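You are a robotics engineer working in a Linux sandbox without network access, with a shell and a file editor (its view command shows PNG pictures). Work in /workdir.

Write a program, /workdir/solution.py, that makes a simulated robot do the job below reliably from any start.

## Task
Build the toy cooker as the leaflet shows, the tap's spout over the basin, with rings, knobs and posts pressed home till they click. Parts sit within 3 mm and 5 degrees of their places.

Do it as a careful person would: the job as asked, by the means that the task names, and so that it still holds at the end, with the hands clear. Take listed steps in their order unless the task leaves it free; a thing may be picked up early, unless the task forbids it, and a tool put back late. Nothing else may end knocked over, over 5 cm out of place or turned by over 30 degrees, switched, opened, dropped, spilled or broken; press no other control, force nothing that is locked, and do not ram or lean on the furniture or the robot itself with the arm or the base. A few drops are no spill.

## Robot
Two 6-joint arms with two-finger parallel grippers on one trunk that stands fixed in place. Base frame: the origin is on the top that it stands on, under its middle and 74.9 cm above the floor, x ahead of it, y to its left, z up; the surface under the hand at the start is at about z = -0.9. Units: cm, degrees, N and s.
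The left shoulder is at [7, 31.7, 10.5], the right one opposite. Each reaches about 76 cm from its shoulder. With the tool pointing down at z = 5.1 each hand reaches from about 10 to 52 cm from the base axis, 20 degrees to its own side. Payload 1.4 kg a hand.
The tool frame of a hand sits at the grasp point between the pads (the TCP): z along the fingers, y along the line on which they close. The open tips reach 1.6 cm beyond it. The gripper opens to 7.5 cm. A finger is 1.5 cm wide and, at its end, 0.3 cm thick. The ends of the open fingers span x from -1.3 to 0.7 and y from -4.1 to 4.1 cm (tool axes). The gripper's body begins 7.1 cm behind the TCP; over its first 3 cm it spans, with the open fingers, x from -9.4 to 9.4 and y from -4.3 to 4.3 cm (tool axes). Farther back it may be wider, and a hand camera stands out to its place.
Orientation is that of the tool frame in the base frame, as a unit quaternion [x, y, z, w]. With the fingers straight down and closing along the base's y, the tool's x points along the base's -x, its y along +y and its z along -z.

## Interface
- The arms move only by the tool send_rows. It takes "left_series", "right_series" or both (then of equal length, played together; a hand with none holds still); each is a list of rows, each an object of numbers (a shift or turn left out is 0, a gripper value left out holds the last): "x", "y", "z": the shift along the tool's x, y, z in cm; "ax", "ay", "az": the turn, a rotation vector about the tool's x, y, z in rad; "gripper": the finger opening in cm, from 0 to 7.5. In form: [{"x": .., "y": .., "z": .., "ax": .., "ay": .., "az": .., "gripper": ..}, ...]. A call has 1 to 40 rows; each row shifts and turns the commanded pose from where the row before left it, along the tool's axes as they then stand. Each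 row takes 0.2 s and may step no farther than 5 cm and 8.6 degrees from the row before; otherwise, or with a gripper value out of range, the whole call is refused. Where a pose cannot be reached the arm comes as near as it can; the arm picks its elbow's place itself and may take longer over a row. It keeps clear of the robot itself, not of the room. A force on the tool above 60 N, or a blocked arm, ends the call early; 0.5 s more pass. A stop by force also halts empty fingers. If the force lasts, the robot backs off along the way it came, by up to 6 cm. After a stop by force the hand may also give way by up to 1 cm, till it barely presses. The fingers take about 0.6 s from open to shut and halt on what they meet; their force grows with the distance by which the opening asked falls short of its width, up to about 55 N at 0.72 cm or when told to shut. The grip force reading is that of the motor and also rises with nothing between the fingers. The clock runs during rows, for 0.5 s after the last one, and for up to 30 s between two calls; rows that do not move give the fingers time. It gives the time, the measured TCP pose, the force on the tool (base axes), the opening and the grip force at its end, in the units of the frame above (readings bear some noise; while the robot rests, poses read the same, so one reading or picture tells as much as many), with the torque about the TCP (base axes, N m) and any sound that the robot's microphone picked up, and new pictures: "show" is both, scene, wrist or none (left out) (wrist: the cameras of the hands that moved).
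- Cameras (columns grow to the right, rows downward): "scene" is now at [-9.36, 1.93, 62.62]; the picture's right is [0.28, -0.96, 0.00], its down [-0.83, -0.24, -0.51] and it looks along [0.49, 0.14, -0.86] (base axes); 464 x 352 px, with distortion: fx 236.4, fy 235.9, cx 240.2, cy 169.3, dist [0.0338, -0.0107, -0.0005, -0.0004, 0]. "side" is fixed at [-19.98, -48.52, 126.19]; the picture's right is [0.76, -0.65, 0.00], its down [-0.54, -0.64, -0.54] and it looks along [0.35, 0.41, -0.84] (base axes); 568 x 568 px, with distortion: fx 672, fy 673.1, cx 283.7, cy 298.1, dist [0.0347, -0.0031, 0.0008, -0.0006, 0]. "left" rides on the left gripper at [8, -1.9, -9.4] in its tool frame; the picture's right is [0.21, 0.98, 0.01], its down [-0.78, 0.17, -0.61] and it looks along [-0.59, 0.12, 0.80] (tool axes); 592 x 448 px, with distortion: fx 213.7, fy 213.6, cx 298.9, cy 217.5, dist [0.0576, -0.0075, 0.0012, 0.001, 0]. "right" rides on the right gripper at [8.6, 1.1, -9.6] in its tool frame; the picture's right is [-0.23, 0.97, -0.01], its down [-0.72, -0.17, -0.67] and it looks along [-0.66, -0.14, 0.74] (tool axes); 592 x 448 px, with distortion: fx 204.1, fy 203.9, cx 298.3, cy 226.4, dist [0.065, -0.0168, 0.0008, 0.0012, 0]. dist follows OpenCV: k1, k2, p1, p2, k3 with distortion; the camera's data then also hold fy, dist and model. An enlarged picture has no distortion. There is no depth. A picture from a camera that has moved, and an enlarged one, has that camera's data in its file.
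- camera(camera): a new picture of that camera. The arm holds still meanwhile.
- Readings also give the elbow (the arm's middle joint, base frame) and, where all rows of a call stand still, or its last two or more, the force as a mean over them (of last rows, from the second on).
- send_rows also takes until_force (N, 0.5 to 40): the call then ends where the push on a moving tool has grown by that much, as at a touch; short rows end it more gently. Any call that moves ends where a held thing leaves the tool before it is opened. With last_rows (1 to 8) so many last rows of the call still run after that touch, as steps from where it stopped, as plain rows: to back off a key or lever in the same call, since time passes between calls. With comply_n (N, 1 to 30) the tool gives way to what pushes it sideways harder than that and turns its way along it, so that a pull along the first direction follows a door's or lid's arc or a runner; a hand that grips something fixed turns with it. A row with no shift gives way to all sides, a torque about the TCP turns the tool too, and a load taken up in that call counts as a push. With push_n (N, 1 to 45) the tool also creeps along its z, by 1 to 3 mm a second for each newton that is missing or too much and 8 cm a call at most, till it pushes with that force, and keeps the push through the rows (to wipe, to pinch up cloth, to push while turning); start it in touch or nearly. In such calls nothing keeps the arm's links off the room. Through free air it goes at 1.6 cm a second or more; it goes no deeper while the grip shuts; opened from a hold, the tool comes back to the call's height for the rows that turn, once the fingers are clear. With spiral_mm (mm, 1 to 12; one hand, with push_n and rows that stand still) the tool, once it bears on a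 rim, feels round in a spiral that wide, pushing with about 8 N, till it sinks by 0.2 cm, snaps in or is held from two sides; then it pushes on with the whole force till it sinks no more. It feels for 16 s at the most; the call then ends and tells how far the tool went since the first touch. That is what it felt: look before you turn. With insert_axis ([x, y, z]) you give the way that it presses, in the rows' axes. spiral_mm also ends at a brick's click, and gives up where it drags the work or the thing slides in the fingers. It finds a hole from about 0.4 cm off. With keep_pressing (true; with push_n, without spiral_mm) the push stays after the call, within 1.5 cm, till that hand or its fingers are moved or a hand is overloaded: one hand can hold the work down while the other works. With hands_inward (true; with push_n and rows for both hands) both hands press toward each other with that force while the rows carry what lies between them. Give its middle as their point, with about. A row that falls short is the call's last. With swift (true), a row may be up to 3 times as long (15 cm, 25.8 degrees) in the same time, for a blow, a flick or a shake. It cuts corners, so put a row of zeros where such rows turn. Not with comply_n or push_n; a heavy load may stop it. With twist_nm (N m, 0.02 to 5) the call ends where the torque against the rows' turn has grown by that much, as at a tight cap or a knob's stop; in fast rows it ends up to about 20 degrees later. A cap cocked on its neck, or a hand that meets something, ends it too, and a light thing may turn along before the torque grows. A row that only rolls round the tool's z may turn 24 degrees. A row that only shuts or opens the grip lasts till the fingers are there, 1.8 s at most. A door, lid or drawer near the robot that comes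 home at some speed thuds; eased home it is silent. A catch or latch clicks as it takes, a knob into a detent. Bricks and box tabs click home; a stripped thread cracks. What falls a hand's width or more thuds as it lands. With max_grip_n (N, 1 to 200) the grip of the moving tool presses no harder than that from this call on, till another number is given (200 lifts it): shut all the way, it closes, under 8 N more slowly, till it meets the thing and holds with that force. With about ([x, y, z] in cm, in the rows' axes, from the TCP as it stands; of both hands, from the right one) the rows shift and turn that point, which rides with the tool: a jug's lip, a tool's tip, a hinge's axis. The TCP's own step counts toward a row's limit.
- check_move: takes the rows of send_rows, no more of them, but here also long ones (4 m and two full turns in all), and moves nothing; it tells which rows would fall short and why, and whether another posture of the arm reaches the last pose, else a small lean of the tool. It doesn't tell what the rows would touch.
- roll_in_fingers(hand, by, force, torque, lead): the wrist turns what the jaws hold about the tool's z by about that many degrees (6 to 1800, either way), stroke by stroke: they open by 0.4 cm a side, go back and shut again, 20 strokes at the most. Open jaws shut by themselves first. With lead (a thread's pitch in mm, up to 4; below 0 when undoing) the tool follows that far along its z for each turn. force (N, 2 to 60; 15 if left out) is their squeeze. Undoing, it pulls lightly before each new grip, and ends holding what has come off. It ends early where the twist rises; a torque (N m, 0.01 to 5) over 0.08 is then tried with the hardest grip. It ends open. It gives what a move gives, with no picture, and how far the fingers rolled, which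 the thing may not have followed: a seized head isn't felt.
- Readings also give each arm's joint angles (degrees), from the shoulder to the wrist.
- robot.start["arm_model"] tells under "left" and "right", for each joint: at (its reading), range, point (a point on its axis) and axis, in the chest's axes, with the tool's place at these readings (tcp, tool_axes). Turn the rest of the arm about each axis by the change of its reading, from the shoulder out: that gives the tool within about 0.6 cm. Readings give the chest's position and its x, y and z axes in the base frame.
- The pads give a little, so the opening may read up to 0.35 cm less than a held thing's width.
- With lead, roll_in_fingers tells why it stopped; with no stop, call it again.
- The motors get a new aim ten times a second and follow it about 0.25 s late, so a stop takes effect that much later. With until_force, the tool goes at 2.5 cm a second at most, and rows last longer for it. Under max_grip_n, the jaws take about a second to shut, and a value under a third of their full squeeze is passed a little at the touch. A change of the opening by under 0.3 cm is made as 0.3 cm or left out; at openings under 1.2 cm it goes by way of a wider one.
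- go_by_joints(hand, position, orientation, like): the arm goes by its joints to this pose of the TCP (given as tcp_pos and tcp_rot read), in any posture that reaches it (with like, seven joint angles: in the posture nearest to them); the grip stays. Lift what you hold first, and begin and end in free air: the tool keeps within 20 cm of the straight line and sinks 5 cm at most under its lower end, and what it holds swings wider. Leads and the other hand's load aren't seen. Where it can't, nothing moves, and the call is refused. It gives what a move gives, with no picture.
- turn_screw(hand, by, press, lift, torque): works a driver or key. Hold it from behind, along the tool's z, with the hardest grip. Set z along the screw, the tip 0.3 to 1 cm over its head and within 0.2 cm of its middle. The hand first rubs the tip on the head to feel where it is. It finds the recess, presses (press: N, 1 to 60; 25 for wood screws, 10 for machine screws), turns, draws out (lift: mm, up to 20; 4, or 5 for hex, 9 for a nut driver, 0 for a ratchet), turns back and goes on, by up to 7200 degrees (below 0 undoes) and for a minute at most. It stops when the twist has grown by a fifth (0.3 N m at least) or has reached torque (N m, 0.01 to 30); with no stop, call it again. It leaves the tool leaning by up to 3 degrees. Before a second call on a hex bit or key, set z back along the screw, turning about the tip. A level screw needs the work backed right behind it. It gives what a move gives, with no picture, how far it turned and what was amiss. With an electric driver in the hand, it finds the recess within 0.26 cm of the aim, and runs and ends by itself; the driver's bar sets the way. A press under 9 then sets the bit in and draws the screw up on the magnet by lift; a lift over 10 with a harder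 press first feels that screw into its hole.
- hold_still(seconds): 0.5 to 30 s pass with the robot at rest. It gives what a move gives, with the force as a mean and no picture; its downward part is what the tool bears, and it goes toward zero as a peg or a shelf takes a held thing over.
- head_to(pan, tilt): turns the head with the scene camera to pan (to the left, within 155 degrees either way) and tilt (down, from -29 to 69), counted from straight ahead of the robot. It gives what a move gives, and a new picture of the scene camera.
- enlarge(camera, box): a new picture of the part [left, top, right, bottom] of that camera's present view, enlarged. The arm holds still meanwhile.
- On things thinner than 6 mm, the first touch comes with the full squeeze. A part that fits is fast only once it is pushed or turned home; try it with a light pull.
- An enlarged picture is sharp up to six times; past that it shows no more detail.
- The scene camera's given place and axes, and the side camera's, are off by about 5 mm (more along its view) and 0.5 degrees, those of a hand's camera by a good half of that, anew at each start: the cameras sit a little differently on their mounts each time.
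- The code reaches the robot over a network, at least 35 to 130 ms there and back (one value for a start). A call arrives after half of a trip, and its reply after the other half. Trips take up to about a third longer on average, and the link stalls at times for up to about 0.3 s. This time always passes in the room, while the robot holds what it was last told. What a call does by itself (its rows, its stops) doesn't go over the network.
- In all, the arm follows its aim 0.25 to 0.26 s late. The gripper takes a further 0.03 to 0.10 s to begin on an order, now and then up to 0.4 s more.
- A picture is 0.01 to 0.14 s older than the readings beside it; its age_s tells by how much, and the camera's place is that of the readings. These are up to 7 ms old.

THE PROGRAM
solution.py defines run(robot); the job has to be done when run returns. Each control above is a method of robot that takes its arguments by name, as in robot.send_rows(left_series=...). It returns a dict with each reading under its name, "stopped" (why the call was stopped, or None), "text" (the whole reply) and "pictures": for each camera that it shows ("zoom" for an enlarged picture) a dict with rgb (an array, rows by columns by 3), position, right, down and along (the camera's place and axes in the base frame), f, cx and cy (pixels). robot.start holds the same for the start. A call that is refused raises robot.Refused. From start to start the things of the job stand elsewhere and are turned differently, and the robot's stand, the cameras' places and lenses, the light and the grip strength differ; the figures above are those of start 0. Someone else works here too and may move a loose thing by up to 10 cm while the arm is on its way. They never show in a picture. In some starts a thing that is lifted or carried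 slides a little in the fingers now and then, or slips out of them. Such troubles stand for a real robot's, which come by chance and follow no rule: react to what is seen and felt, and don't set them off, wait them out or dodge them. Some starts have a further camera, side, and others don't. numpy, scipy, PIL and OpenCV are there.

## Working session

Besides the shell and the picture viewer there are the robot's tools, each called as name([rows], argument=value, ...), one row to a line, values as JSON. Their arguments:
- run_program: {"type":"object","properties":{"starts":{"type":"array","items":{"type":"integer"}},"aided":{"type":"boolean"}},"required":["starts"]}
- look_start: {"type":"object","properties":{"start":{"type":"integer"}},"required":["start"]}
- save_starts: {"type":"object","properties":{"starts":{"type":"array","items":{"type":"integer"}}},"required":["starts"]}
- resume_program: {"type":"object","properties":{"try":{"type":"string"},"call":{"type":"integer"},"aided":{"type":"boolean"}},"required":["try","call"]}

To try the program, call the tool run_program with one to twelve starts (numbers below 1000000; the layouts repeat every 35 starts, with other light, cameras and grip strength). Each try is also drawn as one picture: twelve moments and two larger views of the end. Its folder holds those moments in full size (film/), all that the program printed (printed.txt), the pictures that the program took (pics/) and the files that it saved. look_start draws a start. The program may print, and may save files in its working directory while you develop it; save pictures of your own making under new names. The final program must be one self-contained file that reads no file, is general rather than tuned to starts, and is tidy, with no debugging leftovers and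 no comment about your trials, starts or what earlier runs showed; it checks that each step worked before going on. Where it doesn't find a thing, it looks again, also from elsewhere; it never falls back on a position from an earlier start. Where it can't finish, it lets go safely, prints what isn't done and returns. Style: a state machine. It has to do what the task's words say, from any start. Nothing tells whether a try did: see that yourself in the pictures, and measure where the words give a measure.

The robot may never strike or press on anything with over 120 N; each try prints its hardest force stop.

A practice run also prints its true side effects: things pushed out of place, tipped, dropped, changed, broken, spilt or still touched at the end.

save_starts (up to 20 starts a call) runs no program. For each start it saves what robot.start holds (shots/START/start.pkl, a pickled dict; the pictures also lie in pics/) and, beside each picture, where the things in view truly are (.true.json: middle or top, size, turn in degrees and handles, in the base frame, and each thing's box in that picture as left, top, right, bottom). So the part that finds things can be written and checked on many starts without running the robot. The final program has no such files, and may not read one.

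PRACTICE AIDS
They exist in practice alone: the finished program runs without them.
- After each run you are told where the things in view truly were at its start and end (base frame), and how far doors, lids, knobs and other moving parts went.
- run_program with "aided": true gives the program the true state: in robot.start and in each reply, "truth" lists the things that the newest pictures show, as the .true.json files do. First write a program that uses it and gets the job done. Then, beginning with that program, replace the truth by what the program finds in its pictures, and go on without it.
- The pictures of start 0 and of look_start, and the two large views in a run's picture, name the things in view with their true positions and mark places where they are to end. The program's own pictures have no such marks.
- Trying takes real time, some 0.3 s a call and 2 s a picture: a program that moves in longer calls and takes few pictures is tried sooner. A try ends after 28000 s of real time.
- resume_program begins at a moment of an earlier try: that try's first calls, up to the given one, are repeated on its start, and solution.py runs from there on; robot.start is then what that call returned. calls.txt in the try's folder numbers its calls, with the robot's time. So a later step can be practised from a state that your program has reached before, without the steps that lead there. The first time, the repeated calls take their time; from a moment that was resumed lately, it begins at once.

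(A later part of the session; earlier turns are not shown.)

View /workdir/v/a.png

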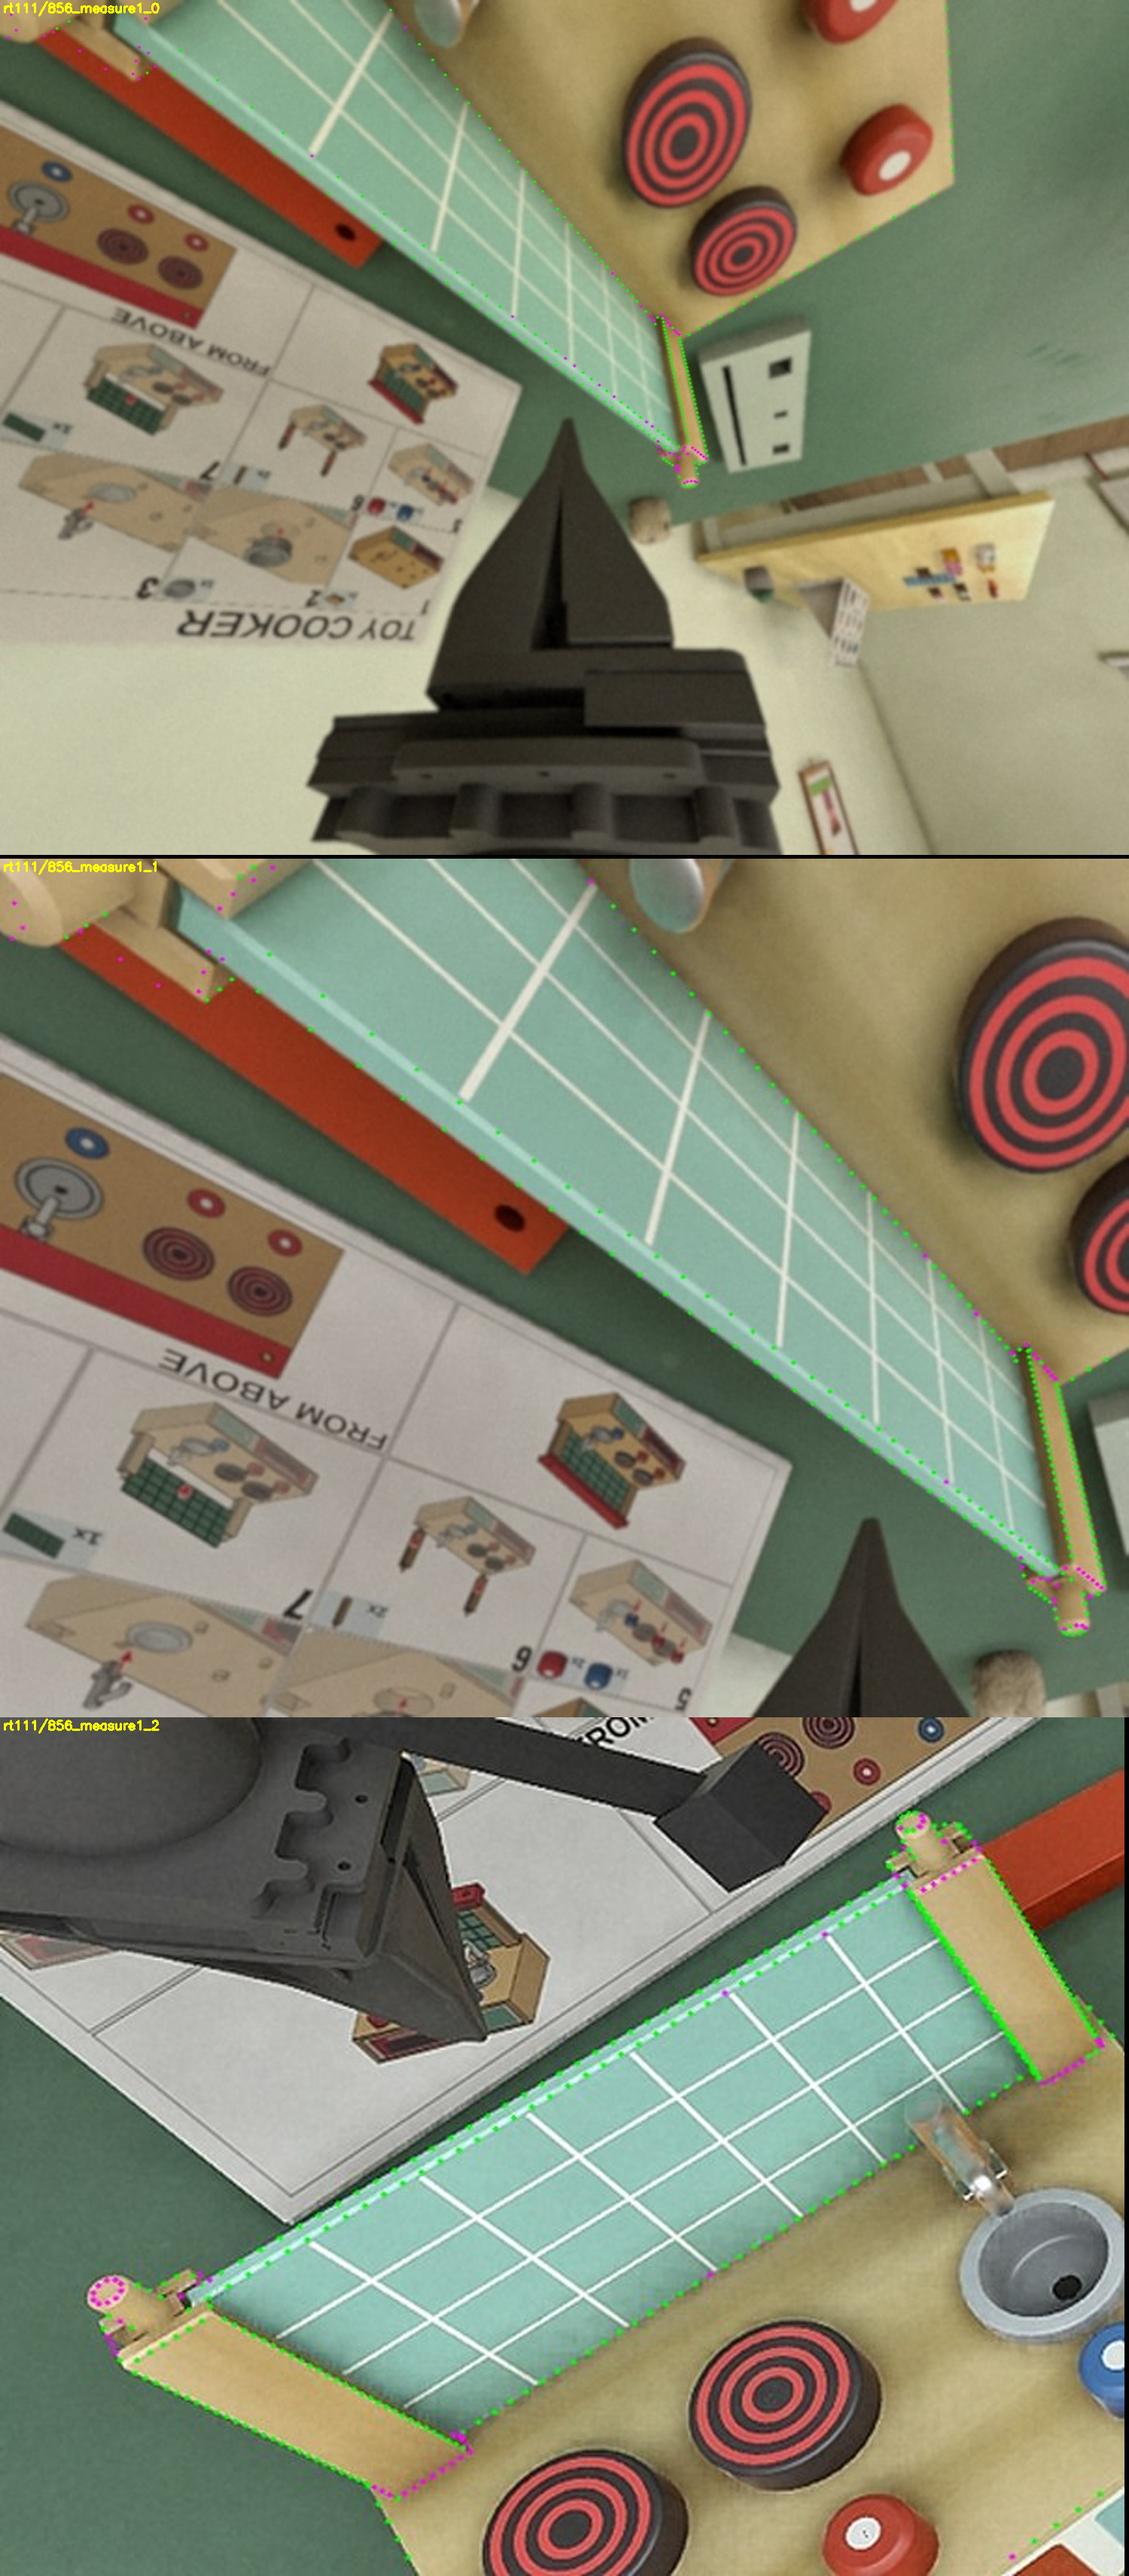

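```bash
cd /workdir && wc -l src/*.py && cat src/d_arm.py
```

```text
   206 src/a_base.py
   326 src/b_parts.py
   312 src/c_vision.py
   339 src/d_arm.py
   506 src/e_plan.py
   311 src/f_survey.py
   304 src/g_hands.py
   318 src/z_job.py
  2622 total


# ---------------------------------------------------------------- the head and the arms

class Camera:
    """What the head and the hands share; both tell the true pose of their camera from the one that is given."""

    def __init__(self, robot, room, name):
        self.robot, self.room, self.name = robot, room, name
        self.lens = Lens(robot.start["pictures"][name])
        self.mount_error, self.casts = np.zeros(6), []  # the colour casts that the robot's own grey has shown
        self.slack = np.zeros(6)                        # where each joint lies in its backlash, from -1 to 1

    def develop(self, data):
        pose = self.true_pose(given_pose(data), self.slack)
        view = inverse(pose)
        hulls = [carry(view, np.add(middle, half * CUBE)) for middle, half in ROBOT_BOXES[:6]]
        balls = [np.c_[carry(view, MAST_BALLS[:, :3]), MAST_BALLS[:, 3]]]
        for arm in self.room.arms:
            centres, radii = arm.balls(arm.q[None], arm.opening)
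            balls.append(np.c_[carry(view, centres[0]), radii + 0.3][-7 if arm is self else 0:])
            hulls += [carry(inverse(self.mount) if arm is self else view @ arm.tool, hull)
                      for hull in hand_hulls(arm.opening)]
        picture = Picture(data, pose, hulls, np.vstack(balls))
        if np.allclose(picture.focal, self.lens.focal, 0.01):
            own = cv2.erode(picture.covered([]).astype(np.uint8), np.ones((25, 25))) > 0
            if own.mean() > 0.03:
                self.casts.append((np.median(picture.tones()[own], 0) - ROBOT_TONE) * (1, 1, 0))
        picture.cast = np.median(self.casts or [np.zeros(3)], 0)
        return picture

    def look(self):
        return self.develop(self.robot.camera(camera=self.name)["pictures"][self.name])

    def zoom(self, points, margin):
        """An enlarged picture of these points with a margin (cm) round them."""
        there = carry(inverse(self.pose), points)
        there = there[there[:, 2] > min(2, there[:, 2].max() - 1)]
        pixels = self.lens.project(there[:, None] + margin * halo(there)).reshape(-1, 2).clip(0, self.lens.size)
        size = np.clip(np.ptp(pixels, axis=0), self.lens.size[0] / 7, self.lens.size)
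        low = np.clip((pixels.min(0) + pixels.max(0) - size) / 2, 0, self.lens.size - size)
        reply = self.robot.enlarge(camera=self.name, box=[int(v) for v in (*low, *(low + size))])
        return self.develop(reply["pictures"]["zoom"])


class Head(Camera):
    def __init__(self, robot, room):
        super().__init__(robot, room, "scene")
        self.base, self.given = np.eye(4), given_pose(robot.start["pictures"]["scene"])

    @property
    def pose(self):
        return self.true_pose(self.given, self.slack)

    def true_pose(self, given, _slack):
        return self.base @ given @ twist(self.mount_error)

    def turn_to(self, pan, tilt):
        data = self.robot.head_to(pan=float(pan), tilt=float(tilt))["pictures"]["scene"]
        self.given = given_pose(data)
        return self.develop(data)

    def look_round(self, pans=(50, -50, 5)):
        return [self.turn_to(pan, 56) for pan in pans]

    @staticmethod
    def angles_for(point, aside):
        """The pan and tilt, in degrees, that look past a point by that much."""
        x, y, z = point - NECK
        return (np.degrees([np.arctan2(y, x), np.arctan2(-z, np.hypot(x, y))]) + aside).clip((-150, 0), (150, 68))

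    def zoom(self, points, margin):
        """Turns first if the points are out of view, or show better past the arms from another angle."""
        angles = self.angles_for(points.mean(0), grid((0, 15, -15, 30, -30, 45, -45, 60, -60), (0, 15)))
        poses = [self.pose, *shift(*NECK) @ turn(Z, angles[:, 0] * DEG) @ turn(Y, angles[:, 1] * DEG) @ NECK_TO_EYE]
        centres, radii = (np.concatenate(column, -2 + i) for i, column in
                          enumerate(zip(*[arm.balls(arm.q[None], arm.opening) for arm in self.room.arms])))
        shares = []
        for view in inverse(np.array(poses)):
            there = carry(view, points)
            shares.append((self.lens.holds(self.lens.project(there), 6 + 3 * margin)
                           & ~behind_balls(there, carry(view, centres[0]), radii + 1)).mean())
        if max(shares) > shares[0] + 0.1:
            self.turn_to(*angles[np.argmax(shares) - 1])
        return super().zoom(points, margin)


class Arm(Camera):
    """An arm with its hand and camera. Poses and joint angles are the true ones unless called read or given."""

    def __init__(self, robot, room, side):
        super().__init__(robot, room, side)
        self.side = side
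        self.load = self.grasp = self.grip = self.held_at = None        # what it holds, how, where, and at what opening
        self.base = self.given_base = shift(*ARM_BASES[side])
        self.offsets, self.sag, self.backlash, self.read_q = np.zeros(6), SAG, BACKLASH, np.zeros(6)
        self.read(robot.start)
        self.command = self.read_q                      # the posture of the commanded pose
        self.aim, self.lead = self.q, np.zeros(6)       # the posture wanted, and by how much the command leads it
        self.given_mount = inverse(tool_at(self.base, self.read_q)) @ given_pose(robot.start["pictures"][side])
        self.hand, self.clicks = hand_balls(self.given_mount[:3, 3]), 0

    # -- where it is

    def read(self, reply):
        pose = shift(*reply[self.side + "_tcp_pos"])
        pose[:3, :3] = Rotation.from_quat(reply[self.side + "_tcp_rot"]).as_matrix()
        read_q = joints_for(self.given_base, pose)
        self.slack = np.clip(self.slack - (read_q - self.read_q) / (self.backlash + 1e-6), -1, 1)
        self.read_q, self.opening, self.reply = read_q, reply[self.side + "_grip_width"], reply

    def as_true(self, read_q, slack=0):
        return read_q + self.offsets + self.sag * own_weight(read_q) + self.backlash * slack

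    def as_read(self, q):
        guess = 2 * q - self.as_true(q)
        return guess + q - self.as_true(guess)

    @property
    def q(self):
        return self.as_true(self.read_q, self.slack)

    @property
    def tool(self):
        return tool_at(self.base, self.q)

    @property
    def target(self):
        return tool_at(self.base, self.aim)

    @property
    def stowed(self):
        return abs(self.aim - STOWED).max() < 8 * DEG

    @property
    def force(self):
        return np.array(self.reply[self.side + "_contact_force"])

    @property
    def mount(self):
        return self.given_mount @ twist(self.mount_error)

    @property
    def pose(self):
        return self.tool @ self.mount

    def true_pose(self, given, slack):
        read_q = joints_for(self.given_base, given @ inverse(self.given_mount))
        return tool_at(self.base, self.as_true(read_q, slack)) @ self.mount

    def limits(self, margin=0.0):
        return JOINT_LOW + self.offsets + margin, JOINT_HIGH + self.offsets - margin

    def open_hand(self, opening):
        """The centres of the hand's balls in the tool frame, for one or many openings."""
        return self.hand[:, :3] + np.multiply.outer(np.multiply.outer(opening / 2, self.hand[:, 4]), (0, 1, 0))

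    def balls(self, q, opening, loaded=False):
        """Centres and radii of balls that cover the hand, what it holds, and the links, in postures q[n, 6]."""
        frames = links(self.base, q)
        groups = [(frames[-1], self.open_hand(opening), self.hand[:, 3])]
        if loaded and self.load:
            groups.append((frames[-1] @ self.grip, self.load.kind.balls[:, :3], self.load.kind.balls[:, 3]))
        groups += [(frames[link], balls[:, :3], balls[:, 3]) for link, balls in LINK_BALLS.items()]
        return (np.concatenate([carry(frame, centres) for frame, centres, _ in groups], 1),
                np.concatenate([radii for _, _, radii in groups]))

    def fits(self, kind):
        """Which grasps keep all of the hand but its pads clear of the part."""
        room = box_distance(carry(kind.grasps, self.open_hand(kind.widths + 1.6)), kind.boxes) - self.hand[:, 3]
        return (room > np.where(self.hand[:, 4] == 0, 0.6, 0.1)).all(1)

    def way_up(self, tool, height):
        """Postures that lift the fingertips straight up from a pose; the hand tips where the wrist needs it."""
        way, tilt, (low, high) = [joints_for(self.base, tool)], 0.0, self.limits(1.5 * DEG)
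        hinge = shift(*(tool @ shift(z=FINGER_TIP))[:3, 3]) @ turn(Z, way[0][0])
        for z in np.arange(0.5, height + 0.01, 0.5):
            tilts = tilt + np.array([0, 0.5, -0.5, 1, -1, 1.5, -1.5, 2, -2, 3, -3, 5, -5, 8, -8]) * DEG
            q = np.nan_to_num(joints_for(self.base, shift(z=z) @ hinge @ turn(Y, tilts) @ inverse(hinge) @ tool))
            good = np.flatnonzero(((q > low) & (q < high)).all(1) & (q[:, 2] > 25 * DEG))
            if len(good) == 0:
                break
            tilt = tilts[good[0]]
            way.append(q[good[0]])
        return np.array(way)

    # -- moving it

    def call(self, rows, **options):
        reply = self.robot.send_rows(**{self.side + "_series": rows}, **options)
        for arm in self.room.arms:
            arm.read(reply)
        self.clicks += any(word in str(self.reply.get("heard")) for word in ("snap", "click"))
        if self.load:
            self.load.pose = self.tool @ self.grip

    def pick_up(self, thing, grasp, grip):
        self.load, self.grasp, self.grip, self.held_at, thing.place = thing, grasp, grip, self.opening, "hand"

    @property
    def has_lost_load(self):
        return self.load is not None and self.opening < max(self.held_at - 0.8, self.held_at / 2)

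    def send(self, commands):
        """Takes the commanded pose through these read postures, one a row."""
        commands = np.vstack([self.command, commands])
        poses = tool_at(self.given_base, commands)
        self.call([dict(zip(("x", "y", "z", "ax", "ay", "az"), map(float, step)))
                   for step in untwist(inverse(poses[:-1]) @ poses[1:])])
        self.command = commands[-1]
        if self.reply["stopped"] or self.has_lost_load:
            passed = np.linspace(commands[:-1], commands[1:], 9).reshape(-1, 6)
            reset = "is now the measured" in self.reply["text"]
            self.command = self.read_q if reset else passed[length(passed - self.read_q).argmin()]
            self.aim, self.lead = self.as_true(self.command), np.zeros(6)
            raise Trouble(self.reply["stopped"] or f"the {self.load.kind.name} has slipped out of the fingers")
        short = re.search(r"short by ([\d.]+) cm and ([\d.]+)", self.reply["text"])
        if short and float(short[1]) + float(short[2]) / 10 > 0.55:
            raise Trouble(f"the {self.side} arm has fallen short of its aim")

    def follow(self, way, pace, lead=None):
        """Moves the aim along a line of postures, easing in and out, by at most that pace (cm a row)."""
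        if not np.isfinite(way).all():
            raise Trouble(f"out of the {self.side} arm's reach")
        leads = np.linspace(self.lead, self.lead if lead is None else lead, len(way) + 1)[1:]
        line = np.vstack([self.command, np.clip(self.as_read(way) + leads, JOINT_LOW, JOINT_HIGH)])
        poses = tool_at(self.given_base, line)
        distances, angles = gap(poses[:-1], poses[1:])
        gone = np.r_[0, np.cumsum(np.max([distances, 34 * angles, 28 * abs(np.diff(line, axis=0)).max(1)], 0) + 1e-6)]
        calls = int(gone[-1] / pace / 36) + 1
        count = int(min(gone[-1] / pace / calls + 4, 2 * gone[-1] / pace + 2))
        speeds = np.minimum(np.minimum(np.arange(count), np.arange(count)[::-1]) + 1, 4)
        for call in range(calls):
            along = gone[-1] * (call + np.cumsum(speeds) / speeds.sum()) / calls
            self.send(np.transpose([np.interp(along, gone, joint) for joint in line.T]))
        self.aim, self.lead = way[-1], leads[-1]

    def swing(self, way):
        self.follow(way[1:], 2.6 if self.load else 4.0, np.zeros(6))

    def travel(self, q, margin=2.5):
        """Goes to a posture by a way that keeps clear of everything."""
        if not np.isfinite(q).all():
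            raise Trouble(f"out of the {self.side} arm's reach")
        if abs(q - self.aim).max() > 0.5 * DEG:
            for way in self.room.path(self, q, margin):
                self.swing(way)

    def hover(self, tool, height=10.0):
        """Travels to a place above a pose where the hand is well clear of everything."""
        way = self.way_up(tool, height)
        room = self.room.clearances(self, np.nan_to_num(way), self.opening, loaded=True)[0]
        self.travel(way[(np.minimum(room, 3) - 0.01 * abs(np.arange(len(way)) - 3)).argmax()])

    def descend(self, tool):
        """Comes down on a pose from above."""
        self.follow(self.way_up(tool, self.target[2, 3] - tool[2, 3])[::-1], 1.0)

    def rise(self, height):
        self.follow(self.way_up(self.target, height), 1.5)

    def slide(self, tool, pace=1.0):
        """Takes the tool straight to a pose."""
        self.follow(joints_for(self.base, blend(self.target, tool, np.linspace(0, 1, 13)[1:])), pace)

    def lean(self, lead, pace=1.0):
        """Changes by how much the command leads the aim."""
        self.follow(np.tile(self.aim, (12, 1)), pace, lead)

    def settle(self, within, tries):
        """Makes up for what the soft joints lag behind."""
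        for _ in range(tries):
            distance, angle = gap(self.tool, self.target)
            if distance + 3 * angle > within:
                self.lean(np.clip(self.lead + self.aim - self.q, -4 * DEG, 4 * DEG))

    def stray(self):
        """The change of posture that would undo what the tool has turned and gone sideways from its aim."""
        return joints_for(self.base, shift(z=self.tool[2, 3] - self.target[2, 3]) @ self.target) - self.q

    def step_down(self, depth):
        self.follow(joints_for(self.base, shift(z=-depth) @ self.target)[None], 0.6, self.lead + 0.8 * self.stray())

    @property
    def held_up(self):
        """By how much something keeps the tool above its aim."""
        return self.tool[2, 3] - self.target[2, 3]

    def strength(self, q, point):
        """The hardest push straight down at a point that the soft joints can give in these postures, in N."""
        return MOST_LEAD / length(joint_torques(links(self.base, q), point, -UP) / STIFFNESS)

    def bear_down(self, point, most):
        """Leads the soft joints so that they press straight down at a point, harder and harder, till a click."""
        clicks = self.clicks
        for force in np.arange(most % 6 + 6, most + 1, 6):
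            more = np.clip(self.force + (0, 0, -force), (-3, -3, -9), 3) * (0.4, 0.4, 1)
            leads = self.lead + np.linspace(0, joint_torques(links(self.base, self.q), point, more) / STIFFNESS, 9)[1:]
            leads = leads[length(self.as_read(self.aim) + leads - self.read_q) < MOST_LEAD]
            if self.clicks > clicks or len(leads) == 0:
                break
            self.lean(leads[-1], 0.6)
            note("  push", force, self.force, self.reply[self.side + "_moment"], self.clicks - clicks, "%.0f" % self.strength(self.q, point), "%.1f" % (length(self.lead) / DEG))  #D

    def urge(self, point, depth):
        """Presses lightly straight down at a point, which merely lowering the soft arm does not, to sink that deep."""
        lead, goal = self.lead, self.held_up - depth
        for overdrive in 1.0, 1.6, 2.2, 2.8:
            if self.held_up > goal:
                torques = joint_torques(links(self.base, self.q), point, -UP)
                give = torques / STIFFNESS
                self.lean(lead + self.q - self.aim + overdrive * give / (100 * give @ torques), 0.6)
                note("  urge", overdrive, "%.1f N" % (overdrive / (100 * give @ torques)), (self.tool - self.target)[:3, 3], self.force)  #D
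        self.follow(np.linspace(self.aim, joints_for(self.base, shift(z=self.held_up) @ self.target), 12), 0.6, lead)

    def haul(self, tools, lift):
        """Drags a heavy thing through these poses, bearing some of its weight (N); the joints' lag is made up for."""
        self.lean(self.lead + joint_torques(links(self.base, self.q), self.tool[:3, 3], (0, 0, lift)) / STIFFNESS, 0.6)
        for q in joints_for(self.base, tools):
            lead = self.lead + 0.7 * (self.aim - self.q)
            if length(q + lead - self.q) > 23 * DEG:
                break
            self.follow(np.linspace(self.aim, q, 4)[1:], 0.8, lead)
            note("  haul", untwist(inverse(self.target) @ self.tool) / np.repeat((1, DEG), 3), "%.1f" % (length(lead) / DEG), self.opening, self.force)  #D

    def relax(self):
        """Takes the place where the tool has got to as its aim, so that it pushes no more."""
        for _ in range(2):
            self.follow(np.linspace(self.aim, self.q, 12), 1.5, np.zeros(6))

    def set_jaws(self, opening, force=200):
        self.call([{"gripper": float(np.clip(opening, 0, WIDEST))}, {"x": 0.0}], max_grip_n=force)

    def resync(self):
        """Makes sure, in free air, that the robot has the commanded pose where this program thinks it is."""
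        pose = tool_at(self.given_base, self.command)
        self.read(self.robot.go_by_joints(hand=self.side, position=pose[:3, 3].tolist(),
                                          orientation=Rotation.from_matrix(pose[:3, :3]).as_quat().tolist(),
                                          like=list(self.reply[self.side + "_joint angles"])))
```

```bash
cd /workdir && cat src/g_hands.py
```

```text
# ---------------------------------------------------------------- handling the parts

def misfit(thing, pose):
    """How far a part is off a pose: sideways, upward, and by what angle."""
    miss = untwist(inverse(pose) @ thing.kind.nearest_twin(thing.pose, pose))
    return length(miss[:2]), miss[2], length(miss[3:])


def askew(pictures, thing):
    """The plays of pictures of a thing that other cameras than the working hand's have taken."""
    return [Play([picture], thing.pose, 0.25, 0.3) for picture in pictures]


class Handling:
    """The skills of the hands, each of which measures before it acts and checks what it did."""

    def __init__(self, room, head, planner):
        self.room, self.head, self.planner = room, head, planner

    def plays(self, anchor, arm, reach):
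        """How the block or the rest may be off with all in it, as an arm sees it."""
        group = self.room.group(anchor)
        return [Play(group, arm.tool, 0.1, 0.15), sliding(group, reach, 3.5 * reach, 0)]

    # -- taking a part

    def locate(self, arm, thing):
        """Measures, from close by, a thing that is to be taken; the rest and the posts in it are measured as one."""
        room = self.room
        anchor = thing if thing.place == "table" else room.named("rest")[0] if thing.place == "rest" else room.block
        fixed = [anchor] + [post for post in room.named("post") if post.place == thing.place == "rest"]
        loose = [thing] * (thing.place == "socket")
        pictures = [arm.zoom(thing.corners, 2.0)] + ([] if thing is anchor else [arm.look()])
        overview = [self.head.zoom(anchor.corners, 3)] if anchor.kind.large else []
        for doubt, least in (1, 0.5), (3, 0.45), (1, 0.35):
            if thing is anchor:
                plays = [sliding(room.group(thing), 0.45 * doubt, 20 * doubt / thing.kind.radius, 0.15)]
            else:
                plays = self.plays(anchor, arm, 0.35 * doubt) + [leaning(t, doubt ** 2 / 10, doubt ** 2) for t in loose]
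            fit = Fit(pictures + overview, fixed + loose, plays + askew(overview, anchor), room.things)
            fit.search(fixed, 6 + doubt).search(loose or fixed, 4 + doubt, 400 * doubt).polish()
            quality = max(fit.merit(t) + fit.quality(t) for t in loose or fixed if t in (thing, anchor)) / 2
            note("locate", thing.kind.name, "q %.2f c %.2f" % (quality, fit.colour(thing)), change(fit, thing), ["%.2f" % fit.quality(t) for t in fit.things]); overlay(fit, "%03d_locate" % pictures[0].call); self.fit = fit  #D
            if quality > least and (thing is not anchor or fit.colour(thing) > 0.05):
                return
            fit.undo()
        room.lose(loose if loose and fit.quality(anchor) > 0.5 else room.group(anchor))
        raise Trouble(f"the {thing.kind.name} is not where it was")

    def grasp(self, arm, thing, grasp):
        """Brings the open fingers round a thing, measuring it twice on the way, and shuts them."""
        hold, expected = thing.kind.grasps[grasp], thing.pose
        arm.set_jaws(jaw_room(thing.kind, grasp, True))
        arm.hover(thing.pose @ hold @ shift(z=-3.5))
        self.locate(arm, thing)
        cost = self.planner.posture_costs(arm, thing.pose @ hold[None], arm.opening, [thing])
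        if np.dot(gap(expected, thing.pose), (1, 4)) > 1 and np.isinf(cost):
            raise Trouble(f"the {thing.kind.name} has moved")
        arm.descend(thing.pose @ hold @ shift(z=-3.5))
        arm.slide(thing.pose @ hold @ shift(z=-2))
        arm.settle(0.15, 1)
        self.locate(arm, thing)
        arm.slide(thing.pose @ hold)
        arm.settle(0.1, 3)
        note("at grasp", untwist(inverse(thing.pose @ hold) @ arm.tool) / np.repeat((1, DEG), 3))  #D
        if gap(arm.tool, arm.target)[0] > 0.6:
            raise Trouble(f"the fingers do not get down to the {thing.kind.name}")
        arm.set_jaws(0, thing.kind.squeeze)
        note("width", arm.opening, "%.2f" % thing.kind.widths[grasp], untwist(inverse(thing.pose @ hold) @ arm.tool) / np.repeat((1, DEG), 3))  #D

    def take(self, thing, move):
        arm, kind, thing.pose = move.arm, thing.kind, move.source
        self.grasp(arm, thing, move.grasp)
        if arm.opening < 0.15:
            self.room.lose([thing])
        if arm.opening < 0.15 or abs(arm.opening - kind.widths[move.grasp]) > 0.45:
            raise Trouble(f"the fingers did not get hold of the {kind.name}")
        miss = untwist(inverse(arm.tool) @ thing.pose @ kind.grasps[move.grasp]) * (1, 0, 1, 0, 1, 0)
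        grasp, tool = kind.settles[move.grasp], arm.target
        thing.origin = Spot(thing.pose, thing.place, self.room.lift_for(thing))
        arm.pick_up(thing, grasp, twist(miss) @ inverse(kind.grasps[grasp]))
        arm.slide(shift(z=thing.origin.lift) @ tool, 0.6)
        arm.rise(2)
        if thing.origin.place == "rest" and not self.rest_stays(arm):
            arm.slide(tool, 0.4)
            self.let_go(arm, *thing.origin[:2])
            raise Trouble(f"the {kind.name} sticks in the rest")

    def rest_stays(self, arm):
        """Whether the rest still stands on the table, as far as the cameras can tell."""
        rest = self.room.named("rest")[0]
        pictures = [arm.look(), self.head.zoom(rest.corners, 3)]
        plays = self.plays(rest, arm, 0.4) + askew(pictures[1:], rest)
        fit = Fit(pictures, [rest], plays, self.room.things).search([rest], 7).polish()
        note("rest stays %.2f" % fit.quality(rest), len(fit.matches[rest]), change(fit, rest)); overlay(fit, "%03d_stays" % pictures[0].call)  #D
        if fit.quality(rest) < 0.45:
            fit.undo()
        return fit.quality(rest) > 0.36 or not fit.shows(rest)

    def open_up(self, arm):
        arm.set_jaws(arm.opening + 1.2)
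        arm.slide(arm.target @ shift(z=-4))

    def let_go(self, arm, pose, place):
        arm.load.pose, arm.load.place, arm.load = pose, place, None
        self.open_up(arm)

    def withdraw(self, arm):
        """Frees an arm from whatever it was at, and finds out whether it still holds its part."""
        thing = arm.load
        if thing:
            arm.set_jaws(0, thing.kind.squeeze)
            if arm.has_lost_load:
                thing.place = arm.load = None
                self.room.lose([thing])
        arm.relax()
        if not thing:
            self.open_up(arm)
        arm.rise(4)
        arm.resync()

    def nudge(self, thing, arm, first, last):
        """Pushes a part over the table with the fingertips."""
        arm.set_jaws(NUDGE_OPENING)
        arm.hover(shift(z=3) @ first)
        arm.descend(shift(z=1) @ first)
        arm.settle(0.15, 2)
        arm.slide(first)
        self.room.lose([thing])
        arm.slide(last, 0.6)
        arm.slide(blend(last, first, 0.1))

    def slide_block(self, arm, grasp, pose):
        """Pinches the block by a wall of the basin's hole and slides it to a pose; if it lags, takes hold anew."""
        block = self.room.block
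        for _ in range(3):
            steps = int(np.dot(gap(block.pose, pose), (1, 15)) / 1.5)
            if steps == 0:
                break
            self.grasp(arm, block, grasp)
            if arm.opening < 2.5:
                raise Trouble("the fingers have no hold of the block")
            pose[2, 3], before = block.pose[2, 3], arm.tool
            way = blend(block.pose, pose, np.minimum(np.arange(1, steps + 4) / steps, 1))
            arm.haul(shift(z=0.4) @ way @ inverse(block.pose) @ arm.target, 6)
            arm.relax()
            moved = arm.tool @ inverse(before) @ block.pose
            block.pose = shift(*moved[:2, 3], pose[2, 3]) @ turn(Z, heading(moved))
            self.open_up(arm)
            self.locate(arm, block)
            note("drag", untwist(inverse(pose) @ block.pose)[[0, 1, 5]] / (1, 1, DEG))  #D

    # -- putting it down

    def guides(self, kind):
        """The parts on the block that take a part of this kind."""
        return [post for post in self.room.named("post") if post.place == "home" and kind.name in ("board", "plank")]

    def seat_for(self, kind, on_block):
        """Where a part has to go, which for the board and the plank follows the tops of the posts."""
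        block, posts = self.room.block, self.guides(kind)
        if len(posts) < 2:
            return block.pose @ on_block
        left, right = sorted(((inverse(block.pose) @ post.pose @ shift(z=POST["shoulder"] * kind.scale))[:3, 3]
                              for post in posts), key=lambda top: top[0])
        middle = shift(*(left + right)[:2] / 2) @ turn(Z, np.arctan2(*(right - left)[1::-1]))
        return block.pose @ middle @ shift(*-on_block[:2, 3]) @ on_block

    def bring_camera(self, arm, points):
        """Takes a hand's camera to where it sees these points from the side, past the other arm."""
        other = self.room.other(arm)
        postures, eyes, seen = self.planner.lookouts(arm, points, 50, 20000)
        centres, radii = other.balls(other.q[None], other.opening)
        merits = [(row & ~behind_balls(points - eye, centres[0] - eye, radii + 1)).mean()
                  - (length(eye - points[0]) + eye[2]) / 150 for eye, row in zip(eyes, seen)]
        if max(merits, default=0) > 0.1:
            arm.travel(postures[np.argmax(merits)], 5)

    def fit_on_block(self, arm, thing, pictures, doubt):
        block, guides = self.room.block, self.guides(thing.kind)
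        plays = self.plays(block, arm, 0.15 + 0.1 * doubt) + askew(pictures[2:], block)
        plays += [leaning(post, 0.05, 0.4) for post in guides]
        if thing.place == "hand":
            plays.append(Play([thing], arm.tool, (0.15 * doubt, 0.06, 0.15 * doubt), (0.8, 2.5 * doubt, 0.8)))
            plays += [Play([thing], thing.pose, 0, (0, 0, 0.5 * doubt ** 2))] * (thing.kind.name == "tap")
        else:
            plays.append(Play([thing], thing.pose @ shift(z=thing.kind.entry / 2), np.multiply((0.1, 0.1, 0.3), doubt),
                              1.5 * doubt))
        fit = Fit(pictures, [block, thing] + guides, plays, self.room.things)
        fit.search([block], 6).search([thing], 5 + doubt).polish(0.15)
        note("measure q %.2f %.2f n %d %d" % (fit.quality(block), fit.quality(thing), len(fit.matches[block]), len(fit.matches[thing])), "blk", change(fit, block), "part", change(fit, thing)); overlay(fit, "%03d_measure%d" % (pictures[0].call, doubt))  #D
        return fit

    def measure(self, arm, thing, on_block):
        """Measures the block, and a part in the hand or on the block, in the same pictures."""
        block, kind, other = self.room.block, thing.kind, self.room.other(arm)
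        near = np.vstack([thing.corners, carry(block.pose @ on_block, kind.corners)])
        pictures = [arm.look(), arm.zoom(near[near[:, 2] < near[:, 2].min() + 13], 1.5), self.head.zoom(near, 3)]
        if not other.stowed:
            pictures.append(other.zoom(near, 3))
        fit = self.fit_on_block(arm, thing, pictures, 1)
        if min(fit.quality(block), fit.quality(thing)) < 0.6:           # one of them may have slid
            values = fit.undo()
            wide = self.fit_on_block(arm, thing, pictures, 4)
            if wide.quality(block) + wide.quality(thing) > fit.quality(block) + fit.quality(thing) + 0.07:
                fit, values = wide, wide.values
            fit.adopt(values)
        if fit.quality(block) < 0.45:
            fit.undo()
            self.room.lose(self.room.group(block))
            raise Trouble("the block is not where it was")
        if fit.quality(thing) < 0.38 and fit.shows(thing) and not thing.clicked:
            fit.undo()
            raise Trouble(f"the {kind.name} is not seen where it should be")
        if thing.place == "hand":
            arm.grip = inverse(arm.tool) @ thing.pose
        return misfit(thing, self.seat_for(kind, on_block))

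    def put_down(self, arm, pose, place="table"):
        thing = arm.load
        arm.hover(shift(z=3) @ pose @ inverse(arm.grip))
        arm.descend(shift(z=2) @ pose @ inverse(arm.grip))
        for _ in range(8):
            if arm.held_up < 0.45:
                arm.step_down(np.clip(thing.pose[2, 3] - pose[2, 3], 0.35, 0.8))
        self.let_go(arm, pose, place)

    def enter(self, arm, seat):
        """Lowers the part onto its seat, the more slowly the more it strays; tells whether it went in."""
        thing, mouth = arm.load, shift(z=arm.load.kind.entry) @ seat
        feet = thing.kind.corners[:8] * (not thing.kind.round, 0, 0)
        arm.slide(shift(z=thing.kind.headroom - 0.15) @ mouth @ inverse(arm.grip), 0.4)
        for _ in range(45):
            height = thing.pose[2, 3] - mouth[2, 3]
            astray = length((carry(thing.pose, feet) - carry(mouth, feet))[:, :2]).max() > 0.08
            note("  enter", untwist(inverse(mouth) @ thing.pose) / np.repeat((1, DEG), 3), "%.2f" % arm.held_up, arm.force)  #D
            if height < -0.45 or arm.held_up > 0.5:
                break
            arm.step_down(0.3 if height < 0.1 else 0.07 if astray else 0.18)
        if -0.45 < height < 0.3:
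            arm.urge(thing.pose[:3, 3], height + 0.5)
        return thing.pose[2, 3] - mouth[2, 3] < -0.45

    def push_home(self, arm, on_block, clicks):
        """Lowers the part, and presses it if it has to click; tells whether it is far enough in to be let go."""
        thing, kind, seat = arm.load, arm.load.kind, self.room.block.pose @ on_block
        for _ in range(30):
            height = thing.pose[2, 3] - seat[2, 3] - kind.drop
            note("  lower", untwist(inverse(seat) @ thing.pose) / np.repeat((1, DEG), 3), "%.2f" % arm.held_up, arm.force)  #D
            if height < 0 or arm.held_up > 1.4 or arm.clicks > clicks:
                break
            arm.step_down(np.clip(height, 0.3, 0.8))
        if kind.clicks and arm.clicks == clicks:
            arm.bear_down(thing.pose[:3, 3], CLICK_FORCE)
        arm.relax()
        thing.clicked = arm.clicks > clicks
        return thing.clicked or all(np.less(self.measure(arm, thing, on_block), (0.35, kind.drop + 0.6, 6 * DEG)))

    def insert(self, arm, on_block):
        """Puts the part in at a pose on the block; where it does not go in, it is tried a little to each side."""
        thing, kind, above = arm.load, arm.load.kind, shift(z=arm.load.kind.entry + arm.load.kind.headroom)
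        arm.hover(above @ self.seat_for(kind, on_block) @ inverse(arm.grip), 4)
        arm.settle(0.3, 1)
        self.measure(arm, thing, on_block)
        for attempt, aside in enumerate([(0, 0)] * 2 + list(0.16 * halo(UP, 5)[:, :2])):
            arm.descend(above @ self.seat_for(kind, on_block) @ inverse(arm.grip))
            if attempt == (0 if kind.name == "tap" else 1):
                self.bring_camera(self.room.other(arm), thing.corners[:8])
            self.measure(arm, thing, on_block)
            seat, clicks = self.seat_for(kind, on_block), arm.clicks
            if self.enter(arm, shift(*aside) @ seat) and self.push_home(arm, on_block, clicks):
                self.let_go(arm, self.seat_for(kind, on_block), "socket")
                return
            arm.relax()
            arm.slide(shift(z=(above @ seat - thing.pose)[2, 3]) @ arm.target)
            arm.rise(1)
        raise Trouble(f"the {kind.name} does not go in")

    def press_in_grip(self, thing, move):
        """Takes hold of a part where it stands, and presses it down."""
        arm, clicks, thing.pose = move.arm, move.arm.clicks, move.source
        self.grasp(arm, thing, move.grasp)
        if abs(arm.opening - thing.kind.widths[move.grasp]) < 0.45:
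            arm.bear_down(thing.middle, CLICK_FORCE)
            thing.clicked = arm.clicks > clicks
            arm.relax()
        self.open_up(arm)

    def press(self, thing, arm, tool):
        """Presses a part down with the shut fingers, which touch it at that pose."""
        clicks = arm.clicks
        arm.rise(3)
        arm.hover(shift(z=1.5) @ tool, 4)
        arm.set_jaws(0)
        arm.descend(shift(z=1.5) @ tool)
        for _ in range(16):
            if arm.held_up < 1.0:
                arm.step_down(0.4)
        arm.bear_down((arm.tool @ shift(z=FINGER_TIP))[:3, 3], CLICK_FORCE if thing.kind.clicks else 20)
        thing.clicked |= arm.clicks > clicks
        arm.relax()
        arm.rise(4)
```

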